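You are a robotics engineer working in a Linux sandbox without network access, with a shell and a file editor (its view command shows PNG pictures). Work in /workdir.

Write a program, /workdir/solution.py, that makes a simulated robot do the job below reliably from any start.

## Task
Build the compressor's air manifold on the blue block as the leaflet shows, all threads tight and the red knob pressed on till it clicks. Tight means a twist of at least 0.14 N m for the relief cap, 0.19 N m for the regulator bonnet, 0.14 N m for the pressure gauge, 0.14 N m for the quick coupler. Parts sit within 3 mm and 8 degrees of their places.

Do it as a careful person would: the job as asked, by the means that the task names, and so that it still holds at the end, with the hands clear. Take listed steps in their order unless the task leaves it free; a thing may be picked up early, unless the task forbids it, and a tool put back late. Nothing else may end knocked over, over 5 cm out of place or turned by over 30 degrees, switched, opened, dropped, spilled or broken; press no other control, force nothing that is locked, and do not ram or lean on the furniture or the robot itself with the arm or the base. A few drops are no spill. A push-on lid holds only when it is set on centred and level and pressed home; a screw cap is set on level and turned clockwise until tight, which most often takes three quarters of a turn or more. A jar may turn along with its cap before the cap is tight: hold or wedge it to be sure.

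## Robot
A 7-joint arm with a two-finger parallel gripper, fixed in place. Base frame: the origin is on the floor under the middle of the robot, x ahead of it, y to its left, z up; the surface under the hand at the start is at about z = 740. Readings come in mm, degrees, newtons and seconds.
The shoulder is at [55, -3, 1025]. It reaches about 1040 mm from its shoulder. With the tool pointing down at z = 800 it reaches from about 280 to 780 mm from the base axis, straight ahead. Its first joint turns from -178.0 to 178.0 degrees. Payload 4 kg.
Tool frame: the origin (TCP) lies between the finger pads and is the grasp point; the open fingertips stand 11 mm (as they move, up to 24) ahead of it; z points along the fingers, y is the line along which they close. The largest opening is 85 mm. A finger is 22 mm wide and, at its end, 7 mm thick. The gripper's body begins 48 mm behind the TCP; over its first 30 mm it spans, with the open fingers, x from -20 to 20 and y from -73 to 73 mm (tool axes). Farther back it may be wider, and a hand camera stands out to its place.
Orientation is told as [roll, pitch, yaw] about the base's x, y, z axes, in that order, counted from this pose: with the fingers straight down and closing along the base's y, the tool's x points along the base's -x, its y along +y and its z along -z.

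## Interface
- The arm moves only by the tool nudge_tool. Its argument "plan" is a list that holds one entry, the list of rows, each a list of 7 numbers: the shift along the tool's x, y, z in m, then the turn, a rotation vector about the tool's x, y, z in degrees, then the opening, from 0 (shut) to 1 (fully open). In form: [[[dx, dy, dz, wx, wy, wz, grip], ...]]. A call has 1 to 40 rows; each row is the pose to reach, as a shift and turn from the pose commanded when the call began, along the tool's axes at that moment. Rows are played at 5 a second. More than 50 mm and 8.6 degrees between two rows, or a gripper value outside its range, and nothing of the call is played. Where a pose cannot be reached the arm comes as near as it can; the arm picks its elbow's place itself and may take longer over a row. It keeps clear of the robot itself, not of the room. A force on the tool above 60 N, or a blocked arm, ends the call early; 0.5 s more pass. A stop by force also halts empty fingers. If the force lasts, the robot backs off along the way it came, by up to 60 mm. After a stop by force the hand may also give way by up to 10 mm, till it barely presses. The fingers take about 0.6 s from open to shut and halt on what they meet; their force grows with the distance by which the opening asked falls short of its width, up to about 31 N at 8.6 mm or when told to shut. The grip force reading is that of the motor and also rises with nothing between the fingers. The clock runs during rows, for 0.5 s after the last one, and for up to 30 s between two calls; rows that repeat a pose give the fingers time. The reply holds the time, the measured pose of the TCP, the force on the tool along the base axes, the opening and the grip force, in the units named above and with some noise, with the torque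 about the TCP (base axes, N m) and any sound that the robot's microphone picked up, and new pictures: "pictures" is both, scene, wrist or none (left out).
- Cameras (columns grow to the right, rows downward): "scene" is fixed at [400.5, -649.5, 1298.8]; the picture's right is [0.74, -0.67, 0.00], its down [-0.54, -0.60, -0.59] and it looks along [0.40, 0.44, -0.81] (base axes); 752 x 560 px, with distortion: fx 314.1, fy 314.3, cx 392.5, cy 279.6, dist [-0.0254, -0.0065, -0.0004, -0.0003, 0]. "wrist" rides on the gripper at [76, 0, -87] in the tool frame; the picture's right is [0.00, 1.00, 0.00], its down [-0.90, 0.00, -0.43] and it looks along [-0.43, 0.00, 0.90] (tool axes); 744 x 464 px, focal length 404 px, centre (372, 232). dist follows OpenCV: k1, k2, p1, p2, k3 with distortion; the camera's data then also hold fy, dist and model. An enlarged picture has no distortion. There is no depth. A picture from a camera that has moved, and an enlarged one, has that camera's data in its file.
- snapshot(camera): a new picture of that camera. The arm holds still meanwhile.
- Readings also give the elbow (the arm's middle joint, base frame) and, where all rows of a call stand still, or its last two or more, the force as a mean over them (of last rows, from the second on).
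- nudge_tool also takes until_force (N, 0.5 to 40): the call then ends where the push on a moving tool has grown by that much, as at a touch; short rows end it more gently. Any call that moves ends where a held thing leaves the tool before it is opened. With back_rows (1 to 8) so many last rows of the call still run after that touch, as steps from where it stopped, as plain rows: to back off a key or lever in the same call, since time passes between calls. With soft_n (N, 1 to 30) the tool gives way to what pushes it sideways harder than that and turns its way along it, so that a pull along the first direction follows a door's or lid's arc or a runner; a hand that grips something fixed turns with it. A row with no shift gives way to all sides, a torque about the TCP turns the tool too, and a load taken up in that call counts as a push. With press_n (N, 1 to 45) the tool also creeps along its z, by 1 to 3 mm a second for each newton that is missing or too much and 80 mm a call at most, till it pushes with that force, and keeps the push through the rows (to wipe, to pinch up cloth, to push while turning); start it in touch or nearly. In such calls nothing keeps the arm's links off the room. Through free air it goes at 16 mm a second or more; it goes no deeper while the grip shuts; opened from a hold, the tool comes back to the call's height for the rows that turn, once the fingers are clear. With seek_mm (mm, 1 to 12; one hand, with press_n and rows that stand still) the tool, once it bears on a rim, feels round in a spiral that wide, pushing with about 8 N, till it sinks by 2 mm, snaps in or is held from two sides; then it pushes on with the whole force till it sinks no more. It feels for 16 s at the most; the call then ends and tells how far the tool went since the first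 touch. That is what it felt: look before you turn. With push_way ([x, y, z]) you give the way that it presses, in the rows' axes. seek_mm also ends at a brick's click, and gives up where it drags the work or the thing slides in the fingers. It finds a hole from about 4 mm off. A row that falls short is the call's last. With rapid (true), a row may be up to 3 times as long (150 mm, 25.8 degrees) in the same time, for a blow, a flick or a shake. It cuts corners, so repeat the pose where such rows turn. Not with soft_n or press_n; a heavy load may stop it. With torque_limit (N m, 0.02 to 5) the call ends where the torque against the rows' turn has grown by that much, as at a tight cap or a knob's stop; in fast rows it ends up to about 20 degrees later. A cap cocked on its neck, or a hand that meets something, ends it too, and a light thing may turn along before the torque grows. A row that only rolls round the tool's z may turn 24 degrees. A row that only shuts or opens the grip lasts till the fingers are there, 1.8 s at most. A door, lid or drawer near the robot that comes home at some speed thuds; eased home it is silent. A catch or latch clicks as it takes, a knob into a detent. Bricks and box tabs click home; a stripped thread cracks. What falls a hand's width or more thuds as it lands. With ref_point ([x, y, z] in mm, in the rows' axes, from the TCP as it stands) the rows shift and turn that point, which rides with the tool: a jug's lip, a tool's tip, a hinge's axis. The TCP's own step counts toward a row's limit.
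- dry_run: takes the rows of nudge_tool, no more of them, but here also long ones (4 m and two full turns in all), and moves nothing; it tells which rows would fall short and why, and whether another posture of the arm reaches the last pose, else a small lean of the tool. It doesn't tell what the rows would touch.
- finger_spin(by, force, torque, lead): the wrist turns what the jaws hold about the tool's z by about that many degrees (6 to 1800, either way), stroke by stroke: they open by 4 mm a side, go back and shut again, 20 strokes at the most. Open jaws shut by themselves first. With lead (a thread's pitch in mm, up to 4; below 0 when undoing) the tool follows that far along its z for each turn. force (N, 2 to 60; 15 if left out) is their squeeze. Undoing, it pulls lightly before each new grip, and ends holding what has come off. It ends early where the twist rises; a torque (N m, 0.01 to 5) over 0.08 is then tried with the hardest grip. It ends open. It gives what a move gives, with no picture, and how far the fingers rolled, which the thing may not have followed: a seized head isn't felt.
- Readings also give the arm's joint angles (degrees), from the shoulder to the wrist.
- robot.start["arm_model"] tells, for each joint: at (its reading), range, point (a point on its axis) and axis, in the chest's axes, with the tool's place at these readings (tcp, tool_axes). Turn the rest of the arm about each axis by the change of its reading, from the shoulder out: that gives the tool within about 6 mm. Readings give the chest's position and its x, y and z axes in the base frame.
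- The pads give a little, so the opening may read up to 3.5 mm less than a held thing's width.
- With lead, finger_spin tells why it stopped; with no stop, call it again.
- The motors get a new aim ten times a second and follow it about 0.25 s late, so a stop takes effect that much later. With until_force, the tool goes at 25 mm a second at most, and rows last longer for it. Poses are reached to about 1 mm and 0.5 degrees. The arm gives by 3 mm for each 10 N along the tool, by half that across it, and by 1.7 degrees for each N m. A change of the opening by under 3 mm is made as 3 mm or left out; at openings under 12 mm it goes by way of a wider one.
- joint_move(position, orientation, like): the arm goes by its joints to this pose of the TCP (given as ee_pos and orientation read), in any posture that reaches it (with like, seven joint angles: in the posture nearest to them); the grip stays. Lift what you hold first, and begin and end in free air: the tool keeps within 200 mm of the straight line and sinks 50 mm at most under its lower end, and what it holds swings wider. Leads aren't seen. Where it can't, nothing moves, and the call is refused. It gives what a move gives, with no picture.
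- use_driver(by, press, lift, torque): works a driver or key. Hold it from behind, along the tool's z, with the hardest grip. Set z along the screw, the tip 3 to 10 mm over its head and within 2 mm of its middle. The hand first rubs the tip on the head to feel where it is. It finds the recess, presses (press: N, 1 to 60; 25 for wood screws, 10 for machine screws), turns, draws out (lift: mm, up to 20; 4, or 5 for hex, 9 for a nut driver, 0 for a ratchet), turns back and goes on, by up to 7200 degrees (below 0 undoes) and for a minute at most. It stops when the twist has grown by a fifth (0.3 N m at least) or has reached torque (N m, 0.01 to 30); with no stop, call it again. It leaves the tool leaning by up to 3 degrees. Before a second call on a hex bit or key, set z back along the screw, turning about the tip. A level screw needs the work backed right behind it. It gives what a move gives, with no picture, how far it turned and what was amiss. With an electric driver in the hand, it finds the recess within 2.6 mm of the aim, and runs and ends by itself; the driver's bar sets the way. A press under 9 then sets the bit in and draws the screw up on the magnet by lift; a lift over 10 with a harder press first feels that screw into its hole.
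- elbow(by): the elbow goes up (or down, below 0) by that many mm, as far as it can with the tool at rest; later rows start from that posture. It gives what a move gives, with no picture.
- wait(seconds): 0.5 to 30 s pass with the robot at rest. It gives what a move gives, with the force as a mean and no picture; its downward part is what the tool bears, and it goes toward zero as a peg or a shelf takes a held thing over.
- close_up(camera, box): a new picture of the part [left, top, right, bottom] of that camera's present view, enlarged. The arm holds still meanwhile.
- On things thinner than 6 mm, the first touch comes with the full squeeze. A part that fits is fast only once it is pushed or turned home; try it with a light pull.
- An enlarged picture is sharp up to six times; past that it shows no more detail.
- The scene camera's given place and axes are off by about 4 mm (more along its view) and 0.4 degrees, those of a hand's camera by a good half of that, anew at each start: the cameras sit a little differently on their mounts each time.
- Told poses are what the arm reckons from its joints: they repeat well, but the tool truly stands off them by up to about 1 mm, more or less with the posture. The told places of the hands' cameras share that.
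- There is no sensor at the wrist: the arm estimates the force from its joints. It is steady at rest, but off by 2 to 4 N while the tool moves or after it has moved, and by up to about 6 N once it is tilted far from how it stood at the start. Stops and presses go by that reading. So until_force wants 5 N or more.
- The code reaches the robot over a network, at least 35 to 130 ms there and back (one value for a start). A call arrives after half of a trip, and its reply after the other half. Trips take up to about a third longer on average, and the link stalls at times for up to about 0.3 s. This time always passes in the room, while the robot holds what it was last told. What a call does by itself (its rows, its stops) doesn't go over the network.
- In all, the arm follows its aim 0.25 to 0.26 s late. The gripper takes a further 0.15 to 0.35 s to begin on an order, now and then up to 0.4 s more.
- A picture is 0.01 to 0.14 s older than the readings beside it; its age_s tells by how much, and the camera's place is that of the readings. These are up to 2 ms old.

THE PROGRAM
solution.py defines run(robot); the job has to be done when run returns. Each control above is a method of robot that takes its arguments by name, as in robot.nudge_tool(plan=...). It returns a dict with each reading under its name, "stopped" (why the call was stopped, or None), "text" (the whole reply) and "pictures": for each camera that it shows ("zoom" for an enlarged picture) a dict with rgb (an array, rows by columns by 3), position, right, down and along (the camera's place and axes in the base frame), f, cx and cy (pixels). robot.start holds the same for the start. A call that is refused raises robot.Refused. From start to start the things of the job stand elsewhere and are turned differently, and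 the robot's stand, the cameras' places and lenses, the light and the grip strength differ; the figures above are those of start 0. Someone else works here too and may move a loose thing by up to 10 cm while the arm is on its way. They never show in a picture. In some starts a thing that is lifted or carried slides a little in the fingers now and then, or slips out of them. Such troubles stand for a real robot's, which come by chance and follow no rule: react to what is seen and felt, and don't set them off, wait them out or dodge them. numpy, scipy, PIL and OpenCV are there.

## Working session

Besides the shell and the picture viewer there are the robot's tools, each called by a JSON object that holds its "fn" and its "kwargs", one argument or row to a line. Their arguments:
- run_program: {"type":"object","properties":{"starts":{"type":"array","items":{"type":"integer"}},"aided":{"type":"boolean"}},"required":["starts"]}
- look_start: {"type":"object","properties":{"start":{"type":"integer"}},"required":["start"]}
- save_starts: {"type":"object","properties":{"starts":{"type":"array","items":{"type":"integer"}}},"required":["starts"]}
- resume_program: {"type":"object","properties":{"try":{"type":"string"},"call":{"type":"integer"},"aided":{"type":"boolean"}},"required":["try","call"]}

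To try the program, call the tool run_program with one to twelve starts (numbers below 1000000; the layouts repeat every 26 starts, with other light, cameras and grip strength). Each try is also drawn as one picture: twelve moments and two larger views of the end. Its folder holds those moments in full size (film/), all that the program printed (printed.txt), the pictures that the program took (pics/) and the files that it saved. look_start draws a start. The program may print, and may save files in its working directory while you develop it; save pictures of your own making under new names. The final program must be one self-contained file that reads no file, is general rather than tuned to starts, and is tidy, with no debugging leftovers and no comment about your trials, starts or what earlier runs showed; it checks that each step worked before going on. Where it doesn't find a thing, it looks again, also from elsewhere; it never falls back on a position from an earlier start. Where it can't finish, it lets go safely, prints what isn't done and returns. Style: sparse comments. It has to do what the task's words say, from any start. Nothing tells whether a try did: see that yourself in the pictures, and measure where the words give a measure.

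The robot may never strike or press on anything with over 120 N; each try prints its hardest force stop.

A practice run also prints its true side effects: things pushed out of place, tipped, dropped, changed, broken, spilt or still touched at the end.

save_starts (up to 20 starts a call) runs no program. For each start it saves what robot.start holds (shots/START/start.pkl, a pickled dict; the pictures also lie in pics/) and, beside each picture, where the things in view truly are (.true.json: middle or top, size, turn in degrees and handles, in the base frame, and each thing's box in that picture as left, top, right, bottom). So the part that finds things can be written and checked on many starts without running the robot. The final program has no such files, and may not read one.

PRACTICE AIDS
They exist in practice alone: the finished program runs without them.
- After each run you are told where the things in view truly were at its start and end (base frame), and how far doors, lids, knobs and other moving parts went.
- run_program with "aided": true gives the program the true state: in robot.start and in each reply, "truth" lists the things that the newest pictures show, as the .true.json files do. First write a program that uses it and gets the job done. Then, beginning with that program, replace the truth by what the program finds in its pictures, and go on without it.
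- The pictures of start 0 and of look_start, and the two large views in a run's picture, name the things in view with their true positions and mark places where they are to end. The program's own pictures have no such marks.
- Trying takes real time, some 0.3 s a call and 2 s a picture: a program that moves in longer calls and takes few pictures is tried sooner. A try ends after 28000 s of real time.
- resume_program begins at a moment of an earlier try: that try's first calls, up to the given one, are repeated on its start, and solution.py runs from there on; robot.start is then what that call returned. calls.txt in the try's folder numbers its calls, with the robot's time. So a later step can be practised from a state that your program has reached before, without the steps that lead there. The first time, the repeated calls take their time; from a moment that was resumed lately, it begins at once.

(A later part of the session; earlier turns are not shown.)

```bash
cd /workdir && cat src/20_world.py src/30_arm.py
```

```text
# ---------------------------------------------------------------- the bench

class Solid:
    """A convex body."""

    def __init__(self, corners):
        self.corners, self.middle = corners, corners.mean(0)
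        self.reach = norm(corners - self.middle).max()
        self.planes = np.unique(ConvexHull(corners).equations.round(4), axis=0)

    def distance(self, points):
        return (points @ self.planes[:, :3].T + self.planes[:, 3]).max(-1)

    def hides(self, eye, points):
        start, end = (p @ self.planes[:, :3].T + self.planes[:, 3] + 0.3 for p in (eye, points))
        cross = start / np.where(abs(start - end) < 1e-9, 1e-9, start - end)
        enter = np.where(start > end, cross, 0).max(1).clip(0)
        leave = np.where(start <= end, cross, 1).min(1).clip(max=1)
        return enter < leave

    def clouds(self, grow=0.0):
        corners = self.corners + grow * np.sign(self.corners - self.middle)
        share = span(0, 1, 0.1)[:, None, None, None]
        return [(corners * share + corners[:, None] * (1 - share)).reshape(-1, 3)]


# The fixture, measured from the middle of the block's top: spans of boxes, then feet, heights and radii of studs.
RACKS = [((67.5, 317.5), (-140, -100), (-36, -12)), ((-297.5, -77.5), (-140, -100), (-36, -12))]
FITTINGS = [((80, 105), (-46, 46), (-36, -32)), ((-115, -90), (-46, 46), (-36, -32)), ((152, 176), (-8, 8), (-26, -10))]
PEGS = [((102.5, -120, -12), 8, 6.5), ((227.5, -120, -12), 13, 3.5)]
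STUDS = [((PORTS['regulator'][0], 0, 0), RIM_HEIGHT, 21.8), ((PORTS['relief'][0], 0, 0), RIM_HEIGHT, 9.8)]
STUDS += [((x, -120, -12), 0.5, 4.2) for x in (75.5, 309.5, -85.5, -289.5)]
LEAFLET = np.array([(x, y, z) for x in (-210, 210) for y, z in ((0, 0), (-135, 266), (-193, 0))], float)
ZONE_LOW, ZONE_HIGH = np.array([-520.0, -340.0]), np.array([520.0, 330.0])


def find_leaflet(block, views, colours):
    """The wedge whose white front, with the bare table round it, agrees best with the pictures."""
    front = span(-200, 200, 20)[:, None] * X
    sides = [np.array([x, -135 * k, 266 * k]) for x in (-205, 205) for k in span(0.02, 0.3, 0.04)]
    paper = np.vstack([front + [0, -2.5, 5], sides])
    bare = np.vstack([front + Y * 4, lattice((-215, 215), span(-10, 4, 2), (0,))])
    best = np.array([0.0, -220.0, 0.0])
    for steps in ((span(-140, 140, 10), span(-70, 70, 5), span(-12, 12, 2)),
                  (span(-10, 10, 2), span(-6, 6, 1), span(-2, 2, 0.4))):
        tries = best + lattice(*steps)
        turns = np.stack([heading(tries[:, 2]), heading(tries[:, 2] + 90), np.tile(Z, (len(tries), 1))], 1)
        feet = tries * [1, 1, 0] - Z * BLOCK_HEIGHT
        score = 0
        for points, wanted in ((paper, (WHITE, STEEL)), (bare, (TABLE,))):
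            points = block.place(feet[:, None] + points @ turns)
            votes, counts = 0, 0
            for view, colour in zip(views, colours):
                rows, columns, seen = view.lookup(view.project(points))
                votes, counts = votes + seen * np.isin(colour[rows, columns], wanted), counts + seen
            score = score + (votes / np.maximum(counts, 1)).mean(1) / 2
        index = np.argmax(score > score.max() - 1e-9)
        best = tries[score > score.max() - 0.01].mean(0)
    if score[index] > 0.7:
        return Solid(block.place(best * [1, 1, 0] - Z * BLOCK_HEIGHT + LEAFLET @ rotation(Z * best[2]).T))


class Bench:
    """All that stands on the table: the fixture, the leaflet, the parts, and other things as a field of distances."""
    CELL = 8.0

    def __init__(self, block, views):
        self.shade = table_shade(views)
        self.loose, self.fitted, self.field = [], [], None
        self.set_block(block)
        self.leaflet = find_leaflet(block, views, [view.colours(self.shade) for view in views])

    def set_block(self, block):
        self.block, self.table = block, block.table
        body = [(-half, half) for half in BLOCK_HALF] + [(-BLOCK_HEIGHT, 0)]
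        self.body, *boxes = (Solid(block.place(lattice(*box))) for box in [body] + RACKS + FITTINGS)
        self.racks, self.fittings = boxes[:len(RACKS)], boxes[len(RACKS):]
        studs = [Part.standing(Kind('stud', [(height, radius, STEEL)]), block.place(foot)) for foot, height, radius in PEGS + STUDS]
        self.pegs = studs[:len(PEGS)]
        self.fittings += studs[len(PEGS):]

    def things(self, skip=()):
        things = [self.body, self.leaflet] + self.racks + self.pegs + self.fittings + self.loose + self.fitted
        return [thing for thing in things if thing is not None and not any(thing is other for other in skip)]

    def level(self, spots):
        """Height of the surface under the spots."""
        level = np.full(spots.shape[:-1], self.table)
        for box in self.racks + [self.body]:
            level[box.distance(spots * [1, 1, 0] + Z * (self.table + 10)) < 0] = box.corners[:, 2].max()
        return level

    def sunk(self, points):
        """Whether any point of each set lies inside the block or a rack."""
        return np.any([box.distance(points).min(-1) < 0 for box in self.racks + [self.body]], 0)

    def room(self, points, skip=(), limit=30.0):
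        """Distance from each point to the nearest thing but the table, up to a limit."""
        flat = points.reshape(-1, 3)
        room = np.full(len(flat), limit)
        if self.field is not None:
            cells = ((flat - self.block.centre) @ self.block.axes - self.field_low) / self.CELL
            room = np.minimum(room, ndimage.map_coordinates(self.field, cells.T, order=1, mode='nearest'))
        low, high = flat.min(0), flat.max(0)
        for thing in self.things(skip):
            if norm(thing.middle - np.clip(thing.middle, low, high)) < thing.reach + limit:
                near = np.nonzero(((flat - thing.middle) ** 2).sum(1) < (thing.reach + limit) ** 2)[0]
                room[near] = np.minimum(room[near], thing.distance(flat[near]))
        return room.reshape(points.shape[:-1])

    def hidden(self, eye, points, skip=()):
        hidden = np.zeros(len(points), bool)
        middle = points.mean(0)
        for thing in self.things(skip):
            if norm(np.cross(thing.middle - eye, unit(middle - eye))) < thing.reach + norm(points - middle).max():
                hidden |= thing.hides(eye, points)
        return hidden

    def unexplained(self, view, skip=()):
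        """The view's colours, with all that is already known struck out."""
        colours = view.colours(self.shade)
        mask = np.zeros_like(colours)
        for box in self.racks + [self.body]:
            view.cover(mask, box.clouds(1.0)[0])
        top = np.zeros_like(colours)
        for box in self.racks:
            view.cover(top, box.corners[box.corners[:, 2] > box.middle[2]])
        colours[(mask > top) & np.isin(colours, (BLACK, TABLE))] = KNOWN
        plain = [self.body] + self.racks + self.pegs
        for thing in self.things(list(skip) + plain):
            for cloud in thing.clouds(1.0):
                view.cover(colours, cloud, KNOWN)
        colours[[0, -1]] = colours[:, [0, -1]] = KNOWN
        return colours

    def map_others(self, views):
        """Carves away all space through which some view sees the table or a known thing."""
        self.field_low = np.append(ZONE_LOW - 200, -BLOCK_HEIGHT)
        axes = [np.arange(low, high, self.CELL) for low, high in zip(self.field_low, np.append(ZONE_HIGH + 200, 400))]
        local = lattice(*axes).reshape(*map(len, axes), 3)
        clear = []
        for view in views:
            free = np.isin(view.colours(self.shade), (TABLE, KNOWN)).astype(np.uint8)
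            for thing in self.things():
                for cloud in thing.clouds(6.0):
                    view.cover(free, cloud)
            clear.append(cv2.morphologyEx(free, cv2.MORPH_CLOSE, np.ones((7, 7), np.uint8)) > 0)
        full = np.zeros(local.shape[:3], bool)
        standing = np.ones(local.shape[:2], bool)
        for level in range(full.shape[2]):
            points = self.block.place(local[:, :, level][standing])
            carved, watched = np.zeros((2, len(points)), bool)
            for view, free in zip(views, clear):
                rows, columns, seen = view.lookup(view.project(points))
                carved |= seen & free[rows, columns]
                watched |= seen
            if level == 0:
                near = local[:, :, 0][standing]
                carved |= (near[:, 1] > 200) & (abs(near[:, 0]) < 450) & ~watched
            standing[standing] = ~carved
            if level == 0:
                standing = ndimage.binary_opening(standing, np.ones((2, 2), bool))
            full[:, :, level] = standing
        self.field = (ndimage.distance_transform_edt(~full) - 0.5) * self.CELL if full.any() else None


# ---------------------------------------------------------------- finding parts

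# How well each colour in the picture (columns) bears out a material (rows); the first row is for a part's surroundings.
MERIT = np.array([[0.0, -0.5, -0.5, -0.2, -0.4, -0.3, 0.0, 0.0, 0.0],
                  [-1.0, 1.0, -1.0, -0.3, 0.2, -0.3, -0.1, -0.3, 0.0],
                  [-1.0, -1.0, 1.0, -0.2, -0.5, -0.7, -0.3, -0.3, 0.0],
                  [-1.0, -0.5, -0.3, 1.0, -1.0, 0.4, -0.5, -0.3, 0.0],
                  [-1.0, -1.0, -1.0, -0.5, 1.0, 0.6, -0.5, -0.3, 0.0],
                  [-0.3, -0.7, -1.0, 0.2, 0.8, 1.0, -0.2, -0.3, 0.0]], np.float32)
NO_SHIFT = np.zeros((1, 3))


def lying_axis(tilt, yaw):
    return rotation(Z * yaw) @ rotation(Y * tilt) @ Z


def resting_axes(kind):
    """For each way that the kind can rest, the directions of its axis."""
    return [[Z], [-Z]] + [[lying_axis(tilt, yaw) for yaw in range(0, 360, 15)] for tilt in kind.tilts]


def judge(part, shifts, views, colours):
    """How well the colours bear out the part at each shift: the share of its outline, and the area."""
    step = max(1.1, part.reach / 11)
    line = np.arange(-np.ceil(part.reach / step) - 3, np.ceil(part.reach / step) + 3.5) * step
    merit, seen, areas = 0.0, 0.0, []
    for view, colour in zip(views, colours):
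        centres = view.project(part.middle + shifts)
        if not (abs(centres - [view.width / 2, view.height / 2]) < [view.width / 2, view.height / 2]).all(1).any():
            continue
        points = part.middle + lattice(line, line) @ frame_along(part.middle - view.at)[:, :2].T
        entry = part.pierce(view.at, points)
        material = np.where(entry.min(1) < np.inf, part.kind.colours[entry.argmin(1)], 0)
        used = cv2.dilate((material > 0).astype(np.uint8).reshape(len(line), -1), np.ones((3, 3), np.uint8), iterations=2).ravel() > 0
        pixels = np.rint(centres[:, None] + view.project(points[used]) - view.project(part.middle)).astype(int)
        found = colour[pixels[..., 1].clip(0, view.height - 1), pixels[..., 0].clip(0, view.width - 1)]
        merit = merit + MERIT[material[used], found].sum(1)
        seen = seen + (found[:, material[used] > 0] != KNOWN).sum(1)
        areas.append((material > 0).sum())
    if not areas:
        return np.zeros(len(shifts)), np.zeros(len(shifts))
    share = merit / np.maximum(seen, 0.8 * np.mean(areas))
    return share, share * np.mean(areas) * step ** 2


def candidates(kind, spots, bench, views, colours):
    """The likeliest resting pose of this kind in each patch of spots that shows its colours."""
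    spots = spots * [1, 1, 0] + Z * bench.level(spots)[:, None]
    wanted = MERIT[kind.colours].max(0) > 0.5
    masks = []
    for view, colour in zip(views, colours):
        size = int(max(5, kind.radius * view.scale(spots.mean(0)))) | 1
        masks.append(cv2.blur(wanted[colour].astype(np.float32), (size, size)) > 0.3)
    likely = np.zeros(len(spots), bool)
    for height in (kind.radius, kind.length / 2 + 4):
        votes, counts = 0, 0
        for view, colour, blobs in zip(views, colours, masks):
            rows, columns, seen = view.lookup(view.project(spots + Z * height))
            near = blobs[rows, columns]
            votes, counts = votes + seen * near, counts + seen * ((colour[rows, columns] != KNOWN) | (near > 0))
        likely |= votes > 0.55 * counts
    spots = spots[likely]
    if not len(spots):
        return []
    found = []
    patches = np.unique(np.floor(spots / [48, 48, 5]), axis=0, return_inverse=True)[1].ravel()
    for patch in np.unique(patches):
        group = spots[patches == patch]
        first = group[len(group) // 2]
        for axes in resting_axes(kind):
            best = (0.0, None)
            for axis in axes:
                part = Part.resting(kind, first, axis)
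                share, area = judge(part, group - first, views, colours)
                worth = share * area * (share > 0.2) * (1.2 if axis[2] > 0.9 else 1)
                if worth.max() > best[0]:
                    worth[bench.sunk(np.vstack(part.clouds(-2.5)) + (group - first)[:, None])] = 0
                    if worth.max() > best[0]:
                        best = worth.max(), Part(kind, part.middle + group[worth.argmax()] - first, axis)
            if best[1] is not None:
                found.append(best)
    return sorted(found, key=lambda entry: -entry[0])


def refine(part, bench, views, own=None, reaches=(3, 2, 1.5, 1, 0.7)):
    """Fits a resting part to the edges; own is its entry on the bench."""
    turn = 8 if 30 < part.tilt < 150 else 0.01
    return fit_part(part, views, reaches, (3, 3, 0.05, 0.05, 0.05, turn),
                    hidden=lambda eye, points: bench.hidden(eye, points, [own]))


def best_fit(guesses, bench, views, colours, own=None):
    """The guess that colours and edges bear out best, and its score."""
    best, best_score = None, 0.0
    for guess in guesses:
        part, agree = refine(guess, bench, views, own)
        score = judge(part, NO_SHIFT, views, colours)[0][0] + agree + 0.2 * (part.tilt < 10)
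        if score > best_score:
            best, best_score = part, score
    return best, best_score


def recognise(part, bench, views):
    """The part's pose from closer views."""
    colours = [bench.unexplained(view, [part]) for view in views]
    spots = part.middle + lattice(span(-15, 15, 1.5), span(-15, 15, 1.5), (0,))
    guesses = [guess for _, guess in candidates(part.kind, spots, bench, views, colours)[:6]]
    return best_fit([part] + guesses, bench, views, colours, part)


def add_parts(kinds, spots, bench, views, mistakes=()):
    """Puts the wanted kinds on the bench, those that explain most of the pictures first."""
    colours = [bench.unexplained(view) for view in views]
    queue = [entry for kind in dict.fromkeys(kinds) for entry in candidates(kind, spots, bench, views, colours)
             if not any(old.kind is kind and norm(old.middle - entry[1].middle) < 8 for old in mistakes)]
    wanted = list(kinds)
    while queue and wanted:
        queue.sort(key=lambda entry: entry[0])
        worth, part = queue.pop()
        core = part.at(span(2, part.kind.length - 2, 3)[:, None])
        if part.kind not in wanted or any(other.distance(core).min() < 1 for other in bench.loose):
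            continue
        share, area = (value[0] for value in judge(part, NO_SHIFT, views, colours))
        if share > 0.3 and share * area < 0.75 * worth:
            queue.append((share * area, part))
        elif share > 0.3:
            rivals = [other for other_worth, other in queue[::-1] if other.kind is part.kind
                      and other_worth > 0.6 * worth and norm(other.middle - part.middle) < part.reach]
            part = best_fit([part] + rivals[:4], bench, views, colours)[0] or part
            wanted.remove(part.kind)
            bench.loose.append(part)
            for view, colour in zip(views, colours):
                for cloud in part.clouds(1.5):
                    view.cover(colour, cloud, KNOWN)
# ---------------------------------------------------------------- the arm

def split_lean(frame):
    """A tool frame as its lean from straight down (a rotation vector) and its yaw."""
    axis = np.cross(-Z, frame[:, 2])
    lean = unit(axis) * angle_between(-Z, frame[:, 2])
    return lean, float(yaw_of((rotation(-lean) @ frame @ TOOL_DOWN)[:, 0]))


def between(start, end, step, turn=8.4):
    """Poses in even steps after the start, up to the end."""
    shift, spin = end[0] - start[0], rotation_vector(start[1].T @ end[1])
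    count = int(max(1, np.ceil(norm(shift) / step), np.ceil(norm(spin) / turn)))
    return [(start[0] + shift * k / count, start[1] @ rotation(spin * k / count)) for k in range(1, count + 1)]


class Arm:
    def __init__(self, robot):
        self.robot = robot
        self.clicked = False
        self.read(robot.start)
        self.sync()
        self.opening = min(self.gap, 85.0)
        self.mount = np.zeros(6)
        points = np.array(robot.start['arm_model']['point'])
        self.shoulder = robot.start['chest position'] + np.append(points[0, :2], points[1, 2])

    def read(self, reply):
        self.at = np.array(reply['ee_pos'], float)
        self.frame = Rotation.from_euler('xyz', reply['orientation'], degrees=True).as_matrix() @ TOOL_DOWN
        self.gap = reply['finger_gap']
        self.joints = np.array(reply['joint angles'], float)
        self.force = np.array(reply.get('mean force', reply['contact_force']), float)
        self.twist = reply['ft_torque'][2]
        self.clicked |= any(word in line for line in reply['text'].split('\n') if line.startswith('heard') for word in ('snap', 'click'))
        return reply

    def sync(self):
        """Counts further rows from the measured pose."""
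        self.aim, self.aim_frame = self.at.copy(), self.frame.copy()

    def rows(self, poses, openings):
        rows, last = [], np.zeros(3)
        for (at, frame), opening in zip(poses, openings):
            turn = rotation_vector(self.aim_frame.T @ frame)
            last = min(turn, turn - 360 * unit(turn), key=lambda turn: norm(turn - last))
            rows.append([float(v) for v in (*((at - self.aim) @ self.aim_frame / 1000), *last, np.clip(opening / 85, 0, 1))])
        return rows

    def play(self, poses, openings=None, **options):
        """Runs the poses as rows; gives the reason if the call was stopped."""
        openings = openings or [self.opening] * len(poses)
        reply = self.read(self.robot.nudge_tool(plan=[self.rows(poses, openings)], **options))
        self.aim, self.aim_frame, self.opening = poses[-1][0].copy(), poses[-1][1], openings[-1]
        if reply['stopped']:
            self.sync()
        return reply['stopped']

    def off(self, at, frame):
        return max(norm(at - self.at), 2 * norm(rotation_vector(self.frame.T @ frame)))

    def follow(self, poses, step=48.0, **options):
        starts = [(self.aim, self.aim_frame)] + poses
        poses = [pose for start, end in zip(starts, poses) for pose in between(start, end, step)]
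        for k in range(0, len(poses), 20):
            stopped = self.play(poses[k:k + 20], **options)
            if stopped:
                return stopped

    def move(self, at, frame=None, step=45.0, rest=0, **options):
        return self.follow([(at, self.aim_frame if frame is None else frame)] * (1 + rest), step, **options)

    def settle(self, at, frame):
        """Takes out what the arm stands off the pose."""
        for _ in range(3):
            if norm(at - self.at) < 0.25 and norm(rotation_vector(self.frame.T @ frame)) < 0.25:
                break
            self.sync()
            self.move(at, frame, rest=1)

    def roll(self, angle):
        """Poses that turn the tool clockwise about its own axis, and a last one at rest."""
        count = int(max(1, np.ceil(abs(angle) / 22)))
        return [(self.aim, self.aim_frame @ rotation(Z * angle * min(1, k / count))) for k in range(1, count + 2)]

    def grip(self, opening):
        self.play([(self.aim, self.aim_frame)] * 2, [opening] * 2)

    def posture(self, at, frame):
        """With the elbow up: the wrist's distance from the shoulder, and the last three joints."""
        tool = frame[..., 2]
        wrist = at - WRIST * tool - self.shoulder
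        stretch, way = norm(wrist)[..., None], unit(wrist)
        side = unit(np.cross(Z, way))
        along = (UPPER_ARM ** 2 - FOREARM ** 2 + stretch ** 2) / (2 * stretch)
        forearm = wrist - way * along - np.cross(way, side) * np.sqrt(over(UPPER_ARM ** 2, along ** 2))
        hinge = unit(np.cross(forearm, tool))
        roll = np.degrees(np.arctan2(dot(hinge, frame[..., 0]), -dot(hinge, frame[..., 1])))
        return stretch[..., 0], angle_between(side, hinge), angle_between(forearm, tool), roll

    def ceiling(self, at, frame):
        """The greatest height that the tool reaches over these places."""
        wrist = at - WRIST * frame[..., 2] - self.shoulder
        return at[..., 2] - wrist[..., 2] + np.sqrt(over(726 ** 2, norm(wrist[..., :2]) ** 2))

    def strain(self, at, frame):
        """How awkward the poses are for the arm; from 10 on they are out of reach."""
        stretch, twist, bend, roll = self.posture(at, frame)
        terms = (over(stretch, 660) / 66, over(340, stretch) / 65, over(twist, 60) / 55,
                 over(bend, 96) / 16, over(40, bend) / 24, over(abs(roll), 60) / 100)
        return sum(np.where(term < 1, term ** 2, 10 * term) for term in terms)

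    def swing(self, start, end, roll):
        """Poses from start to end that turn the way the last joint's range allows; roll is that joint at the start."""
        (lean0, yaw0), (lean1, yaw1) = split_lean(start[1]), split_lean(end[1])
        bearings = yaw_of(np.array([start[0], end[0]]) - self.shoulder)
        turn = self.posture(*end)[3] - roll + wrap(bearings[1] - bearings[0])
        turn += wrap(yaw1 - yaw0 - turn)
        count = int(max(1, np.ceil(norm(end[0] - start[0]) / 45), np.ceil((abs(turn) + norm(lean1 - lean0)) / 8.3)))
        return [(start[0] + (end[0] - start[0]) * k, rotation(lean0 + (lean1 - lean0) * k) @ tool_frame(yaw0 + turn * k))
                for k in np.arange(1, count + 1) / count]

    def look(self, target=None, half=None):
        """The hand camera's picture, or the part of it that shows half mm round the target."""
        if target is None:
            picture = self.robot.snapshot(camera='wrist')['pictures']['wrist']
            self.lens = picture['f'], picture['cx'], picture['cy'], picture['rgb'].shape[1::-1]
            return View(picture, self.mount, self.gap)
        f, cx, cy, size = self.lens
        along = unit(CAMERA_ALONG)
        local = np.array([Y, np.cross(along, Y), along]) @ ((target - self.at) @ self.frame - CAMERA_AT) - self.mount[:3]
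        size = np.array(size, float)
        box = size * np.clip(2 * half * f / local[2] / size[1], 1 / 6, 1)
        corner = np.clip(local[:2] / local[2] * f + [cx, cy] - box / 2, 0, size - box)
        reply = self.robot.close_up(camera='wrist', box=[int(round(v)) for v in (*corner, *(corner + box))])
        return View(reply['pictures']['zoom'], self.mount, self.gap)


def camera_pose(target, distance, frame):
    """The tool's pose that puts the target in the middle of the hand camera's picture."""
    return target - frame @ (unit(CAMERA_ALONG) * distance + CAMERA_AT), frame
```

```bash
cd /workdir && cat src/40_plan.py src/50_looking.py
```

```text
# ---------------------------------------------------------------- planning grasps

HOVER = 35.0


def clearance(bench, at, frame, gap, skip=(), held=None):
    """The least room to spare between the hand, with what it holds, and the bench; a list of poses gives a list."""
    points, need = hand_cloud(round(gap))
    points = np.asarray(at)[..., None, :] + points @ np.swapaxes(frame, -1, -2)
    spare = (np.minimum(bench.room(points, skip, 40.0), points[..., 2] - bench.table) - need).min(-1)
    if held is not None:
        points = np.asarray(at)[..., None, :] + np.vstack(held.clouds()) @ np.swapaxes(frame, -1, -2)
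        spare = np.minimum(spare, np.minimum(bench.room(points, skip), points[..., 2] - bench.table).min(-1))
    return spare


class Grasp:
    """A pose of the tool at a part, the part's width there and how far the fingers open round it."""

    def __init__(self, part, at, frame, width, opening):
        self.at, self.frame, self.width, self.opening = at, frame, width, opening
        self.held = part.seen_from(at, frame)
        tips = at + fingertip_cloud(opening) @ frame.T
        self.hover = max(HOVER, np.vstack(part.clouds())[:, 2].max() + 6 - tips[:, 2].min())

    def follow(self, part):
        """The tool's pose for the part in a slightly different place."""
        before = self.held.carried_to(self.at, self.frame)
        frame = turn_onto(before.axis, part.axis) @ self.frame
        return part.middle - frame @ self.held.middle, frame

    def poses_for(self, target):
        """Poses of the tool, all round the vertical, that put the part's middle and tilt at the target's."""
        level = Y if abs(self.held.axis[1]) < 0.7 else X
        own = frame_along(self.held.axis, level)
        across = heading(np.arange(0, 360, 15.0))
        if 30 < target.tilt < 150:
            across = unit(np.cross(Z, target.axis)) * [[1], [-1]]
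        frames = np.array([frame_along(target.axis, way) @ own.T for way in across])
        return target.middle - frames @ self.held.middle, frames


def turn_onto(a, b):
    return rotation(unit(np.cross(a, b)) * angle_between(a, b))


def grip_point(part):
    return part.at(part.kind.tips) + Z * tip_ahead(part.kind.width)


def top_grasps(part):
    """Poses straight along an upright part's axis."""
    frames = np.array([tool_frame(yaw) for yaw in range(0, 360, 10)])
    return [(np.tile(grip_point(part), (len(frames), 1)), frames, part.kind.width, np.zeros(len(frames)))]


def side_grasps(part, tilt):
    """Poses with the pads on one step of the part, from which the part can be turned to the given tilt."""
    kind, choices = part.kind, []
    slants = np.arange(-180, 180, 7.5 if tilt < 45 else 15)
    slants = slants[abs(abs(slants) - tilt) < 63]
    spins = np.arange(0, 360, 15.0) if abs(part.axis[2]) > 0.8 else np.add.outer((90, 270), (0, -10, 10, -20, 20, -32, 32)).ravel()
    for step, (low, high, radius) in enumerate(zip(kind.bottoms, kind.tops, kind.radii)):
        if step != kind.hold and high - low < 17.5:
            continue
        places = lattice(span(low + 4, high - 1, 2.5 if kind.length < 30 else 6), (0, -3.5, 3.5, -7, 7), (2.5, 4.5, 7, 11))
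        slant, spin, index = lattice(slants, spins, range(len(places))).T
        closing = heading(spin) @ frame_along(part.axis, Z).T
        angle = np.radians(slant)[:, None]
        along = np.sin(angle) * np.cross(closing, part.axis) - np.cos(angle) * part.axis
        down = along[:, 2] < -0.45
        (height, aside, depth), slant, closing, along = places[index[down].astype(int)].T, slant[down], closing[down], along[down]
        frames = np.stack([np.cross(closing, along), closing, along], -1)
        tip = tip_ahead(2 * radius)
        ats = part.at(height[:, None]) - aside[:, None] * frames[..., 0] - (tip - depth)[:, None] * along
        line = np.arange(low + 0.5, high)
        touch = (part.at(line[:, None]) - ats[:, None]) @ frames
        on_pad = (abs(touch[..., 0]) < 10) & (abs(touch[..., 2] - tip + 18) < 17)
        length = on_pad.sum(1)
        overhang = abs((on_pad * line).sum(1) / np.maximum(length, 1) - kind.length / 2)
        cost = over(min(14, high - low), length) / 4 + 10 * (length < 5) + overhang / 25 + abs(aside) / 7
        cost += ((abs(slant) - tilt) / 50) ** 2 + 3 * abs(closing[:, 2]) + (step != kind.hold) / 4
        if tilt < 45:
            lowest = (ats + tip * along - part.foot) @ part.axis - 11 * abs(frames[..., 0] @ part.axis)
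            cost += over(1.5, lowest) / 2 + 10 * (lowest < -1.7)
        choices.append((ats, frames, 2 * radius, cost))
    return choices


def end_grasps(part):
    """Poses with a pad on each end face of a lying part."""
    side, lean, aside, depth = lattice((-1, 1), span(-48, 48, 12), (0, -3, 3, -6, 6), (1, 3, 5, 8, 12)).T
    closing = side[:, None] * part.axis
    along = heading(lean + 180) @ frame_along(part.axis, Z).T
    frames = np.stack([np.cross(closing, along), closing, along], -1)
    width = part.kind.length
    ats = part.middle - aside[:, None] * frames[..., 0] - (tip_ahead(width) - depth)[:, None] * along
    return [(ats, frames, width, 4 + abs(aside) / 3 + over(8, depth) / 3)] if 60 < part.tilt < 120 else []


def grasps(part, choices, bench, arm, skip=()):
    """Yields those of the poses that the hand can take, the best first."""
    skip, ranked = [part, *skip], []
    for ats, frames, width, cost in choices:
        cost = cost + np.maximum(arm.strain(ats, frames), arm.strain(ats + Z * 55, frames)) + (angle_between(frames[..., 2], -Z) / 55) ** 2
        cost += angle_between(frames[..., 0] * [1, 1, 0], arm.frame[:, 0] * [1, 1, 0]) / 600
        keep = np.argsort(cost)[:min(5000, (cost < 10).sum())]
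        for opening in {min(85.0, max(15.0, width + extra)) for extra in (12, 7, 4)} if len(keep) else ():
            tips = np.vstack([fingertip_cloud(opening), fingertip_cloud(width)[::2]])
            points = ats[keep, None] + tips @ np.swapaxes(frames[keep], 1, 2)
            room, height = bench.room(points, skip, 10.0).min(1), points[..., 2].min(1) - bench.table
            total = cost[keep] + 8 / np.maximum(room, 0.5) + 2.5 / np.maximum(height, 0.5) + 6 / (opening - width)
            ranked += [(total[k], ats[keep[k]], frames[keep[k]], width, opening) for k in np.nonzero((room > 0.8) & (height > 1.2))[0]]
    for cost, *pose in sorted(ranked, key=lambda entry: entry[0])[:500]:
        grasp = Grasp(part, *pose)
        if fits_round(grasp) and way_clear(bench, grasp.at, grasp.frame, grasp, skip):
            grasp.cost = cost
            yield grasp


def fits_round(grasp):
    """Whether only the pads meet the part, on the way down to it and when they shut."""
    points = hand_cloud(round(grasp.width + 1.5))[0]
    near = points[points[:, 2] > -75]
    if grasp.held.distance(near).min() < 0.2:
        return False
    points = hand_cloud(round(grasp.opening))[0]
    near = points[points[:, 2] > -75] + span(0, HOVER, 7)[:, None, None] * grasp.frame[2]
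    return grasp.held.distance(near).min() > min(2.5, 0.4 * (grasp.opening - grasp.width))


def way_clear(bench, at, frame, grasp, skip):
    """Whether the hand has room at the pose, shut and open, and straight above it."""
    if clearance(bench, at, frame, grasp.opening, skip) < 0 or clearance(bench, at, frame, grasp.width, skip) < 0:
        return False
    return clearance(bench, at + np.array([8, 18, HOVER, 50, 70])[:, None] * Z, frame, grasp.opening, skip).min() > 0


def placing(grasp, target, bench, arm, skip):
    """The easiest frame of the tool that puts the held part on the target."""
    ats, frames = grasp.poses_for(target)
    cost = arm.strain(ats, frames) + arm.strain(ats + Z * HOVER, frames) + 10 * (frames[:, 2, 2] > -0.4)
    cost += angle_between(frames[..., 1] * [1, 1, 0], grasp.frame[:, 1] * [1, 1, 0]) / 600
    for index in np.argsort(cost):
        if cost[index] < 10 and way_clear(bench, ats[index], frames[index], grasp, skip):
            return frames[index]


def route(bench, arm, at, frame, held=None):
    """The lowest path up, across and down to the pose that stays clear of everything."""
    home = bench.block.place([0, 120, 0])
    best, best_spare = None, -np.inf
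    for rise, detour in [(rise, detour) for detour in (False, True) for rise in (0, 25, 50, 90, 140, 200, 280)]:
        level = max(arm.aim[2], at[2], bench.table + 40 + rise)
        stops = [(arm.aim * [1, 1, 0] + Z * level, arm.aim_frame), (at * [1, 1, 0] + Z * level, frame)]
        if detour:
            stops.insert(1, (home * [1, 1, 0] + Z * level, tool_frame(yaw_of(home - arm.shoulder) + 180)))
        across, roll = [], arm.joints[6]
        for start, end in zip(stops, stops[1:]):
            across += arm.swing(start, end, roll)
            roll = arm.posture(*end)[3]
        ats, frames = (np.array(column) for column in zip(stops[0], *across))
        ats[:, 2] = np.minimum(ats[:, 2], np.maximum(arm.ceiling(ats, frames), min(arm.aim[2], at[2])))
        stretch, _, bend, _ = arm.posture(ats, frames)
        path = list(zip(ats, frames))
        beyond = over(stretch, max(728, stretch[0])) + over(min(255, stretch[0]), stretch) + over(bend, max(114, bend[0]))
        ats = np.vstack([ats, (ats[1:] + ats[:-1]) / 2])
        spare = clearance(bench, ats, np.vstack([frames, frames[1:]]), max(arm.gap, arm.opening), held=held)
        moved = np.minimum(norm(ats - arm.aim), norm(ats - at))
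        spare = (spare - np.minimum(14, 0.3 * moved)).min() - 10 * beyond.max()
        if spare > best_spare:
            rising = path[:1] * 2 if path[0][0][2] > arm.aim[2] + 1 else []
            drop = path[-1][0][2] - at[2]
            sinking = [(at + Z * z, frame) for z in span(drop, 0, 40)] if drop > 1 else []
            best, best_spare = rising + path[1:] + sinking + [(at, frame)], spare
        if spare > 0:
            break
    if best_spare < -12:
        raise Trouble('no clear way for the arm')
    return best


# ---------------------------------------------------------------- looking

class Watcher:
    """Moves the hand camera about and keeps the picture of the bench up to date."""

    def __init__(self, robot):
        self.robot, self.arm = robot, Arm(robot)
        self.bench, self.held = None, None
        self.mistakes, self.last_seen = [], {}

    def go(self, at, frame):
        arm = self.arm
        for _ in range(2):
            arm.sync()
            if arm.follow(route(self.bench, arm, at, frame, self.held)):
                raise Trouble('the arm was stopped on its way')
            if arm.off(at, frame) < 4:
                return
            self.lift_elbow(0)
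        raise Trouble('a pose is out of reach')

    def fly(self, at, frame):
        """Goes straight to a pose high over the table."""
        arm = self.arm
        arm.sync()
        poses = arm.swing((arm.aim, arm.aim_frame), (at, frame), arm.joints[6])
        arm.follow(poses + poses[-1:])

    def lift_elbow(self, beyond=25):
        if abs(self.arm.joints[2]) > beyond:
            self.arm.read(self.robot.elbow(by=150))

    def locate_block(self):
        """A first guess of the block from the scene camera, or else from the hand's."""
        arm = self.arm
        views, bearings = [View(self.robot.start['pictures']['scene'])], list(range(-90, 91, 30))
        arm.look()
        arm.move(arm.aim * [1, 1, 0] + Z * 1060)
        self.lift_elbow(10)
        while True:
            for view in views:
                block = spot_block(view)
                if block is not None:
                    return fit_block(block, [view], np.zeros(6), (10, 6, 4, 3), slack=(30, 30, 0.01, 10))[0]
            if not bearings:
                raise Trouble('the block is nowhere to be seen')
            bearing = bearings.pop(0)
            self.fly(heading(bearing) * 500 + Z * 1100, tool_frame(bearing + 180, 25))
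            views = [View(self.robot.snapshot(camera='scene')['pictures']['scene']), arm.look()]

    def survey_poses(self, block):
        side = 1 if (self.arm.at - block.centre) @ block.axes[:, 0] > 0 else -1
        stations = [(x, 100, 25) for x in (300, 100, -100, -300)] + [(x, -130, 31) for x in (-300, -100, 100, 300)]
        return [camera_pose(block.place([x * side, y, -BLOCK_HEIGHT]), 390, tool_frame(block.yaw + 90, pitch))
                for x, y, pitch in stations]

    def survey(self):
        """Finds the block, the hand camera's error and all that stands round the block."""
        arm, block = self.arm, self.locate_block()
        views, close = [], []
        for pose in self.survey_poses(block):
            self.fly(*pose)
            views.append(arm.look())
        block = fit_block(block, views, np.zeros(6), (12, 8, 5, 3, 2), mount_slack=(2.5, 0.3))[0]
        side = np.sign((arm.at - block.centre) @ block.axes[:, 0])
        for x, yaw, pitch in ((70, 170, 10), (-70, 90, -5), (-70, 0, 25), (70, 10, -10)):
            target = block.place(X * x * side)
            self.fly(*camera_pose(target, 270, tool_frame(block.yaw + yaw, pitch)))
            close.append(arm.look(target, 75))
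        block, mount, agree = fit_block(block, views + close, np.zeros(6), (5, 4, 3, 2, 1.5, 1, 0.7, 0.5), mount_slack=(2.5, 0.3))
        if agree < 0.3:
            raise Trouble('the block does not look as it should')
        arm.mount, self.bench = mount, Bench(block, views)
        add_parts(KINDS, self.spots(), self.bench, views)
        self.bench.map_others(views)

    def spots(self):
        return self.bench.block.place(lattice(span(-450, 450, 3), span(-320, 300, 3), (0,)))

    def viewpoint(self, part, avoid=None, distances=(270, 320)):
        """A pose from which the hand camera sees all of the part from close by, not from near avoid."""
        arm, bench = self.arm, self.bench
        options = [camera_pose(part.middle, distance, tool_frame(yaw, pitch))
                   for yaw in range(0, 360, 20) for pitch in (0, 12, 25, 37, 48) for distance in distances]
        ats, frames = (np.array(column) for column in zip(*options))
        eyes = ats + frames @ CAMERA_AT
        cost = arm.strain(ats, frames) + norm(eyes - part.middle) / 150 + abs(angle_between(eyes - part.middle, Z) - 22) / 25
        cost += angle_between(frames[..., 0] * [1, 1, 0], arm.frame[:, 0] * [1, 1, 0]) / 150
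        if avoid is not None:
            cost += over(35, angle_between(eyes - part.middle, avoid - part.middle)) / 8
        outline = np.vstack(part.clouds(-1.0))
        for index in np.argsort(cost)[:40]:
            cost[index] += 6 * bench.hidden(eyes[index], outline, [part]).mean() - 100
        for index in np.argsort(cost):
            if clearance(bench, ats[index], frames[index], 85) > 12:
                return ats[index], frames[index]
        raise Trouble(f'there is no place to look at the {part.kind.name} from')

    def look_from(self, pose):
        self.lift_elbow()
        self.go(*pose)
        if self.arm.opening < 85:
            self.arm.grip(85)

    def missing(self):
        kinds = list(KINDS)
        for part in self.bench.loose + self.bench.fitted:
            kinds.remove(part.kind)
        return kinds

    def lose(self, part):
        self.last_seen[part.kind] = part.middle
        self.bench.loose = [other for other in self.bench.loose if other is not part]

    def take_stock(self, views):
        """Strikes off the parts that are no longer in their places and looks for all that are missing."""
        bench = self.bench
        for part in bench.loose:
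            outline = np.vstack(part.clouds(-1.0))
            clear = [view for view in views if view.lookup(view.project(outline))[2].mean() > 0.9
                     and bench.hidden(view.at, outline, [part]).mean() < 0.3]
            if clear and judge(part, NO_SHIFT, clear, [bench.unexplained(view, [part]) for view in clear])[0] < 0.15:
                self.lose(part)
        if self.missing():
            spots = self.spots()
            spots = spots[np.any([view.lookup(view.project(spots))[2] for view in views], 0)]
            add_parts(self.missing(), spots, bench, views, self.mistakes)

    def search(self, kind):
        """Looks round the place where the part was last seen, then over the whole bench."""
        bench = self.bench
        rounds = [self.survey_poses(bench.block)]
        if kind in self.last_seen:
            spot = Part.standing(kind, self.last_seen[kind] * [1, 1, 0] + Z * bench.table)
            first = self.viewpoint(spot, distances=(340, 380))
            rounds.insert(0, [first, self.viewpoint(spot, first[0] + first[1] @ CAMERA_AT, (340, 380))])
        for poses in rounds:
            views = []
            for pose in poses:
                self.look_from(pose)
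                views.append(self.arm.look())
            self.take_stock(views)
            if any(part.kind is kind for part in bench.loose):
                return
        self.mistakes.clear()

    def inspect(self, part):
        """Looks at the part from close by, from a second side if in doubt; gives it as found, if it is there."""
        arm, bench = self.arm, self.bench
        views, found = [], part
        for enough in (1.6, 0.9):
            self.look_from(self.viewpoint(part, views[0].at if views else None))
            views.append(arm.look(found.middle, part.reach + 24))
            found, score = recognise(part, bench, views)
            if score > enough or score < 0.6:
                break
        self.lose(part)
        if score > 0.9:
            bench.loose.append(found)
        else:
            self.mistakes.append(part)
        self.take_stock([arm.look()])
        return found if any(found is other for other in bench.loose) else None

    def next_of(self, kind):
        """The loose part of this kind that is nearest to standing in the open."""
        return min((part for part in self.bench.loose if part.kind is kind), default=None,
                   key=lambda part: 2 * part.tilt + norm(part.middle - self.bench.block.place(Y * 150)))

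    def find(self, kind):
        """A loose part of this kind, freshly seen from close by."""
        for _ in range(6):
            part = self.next_of(kind)
            found = self.search(kind) if part is None else self.inspect(part)
            if found is not None:
                return found
        raise Trouble(f'the {kind.name} is nowhere to be seen')
```

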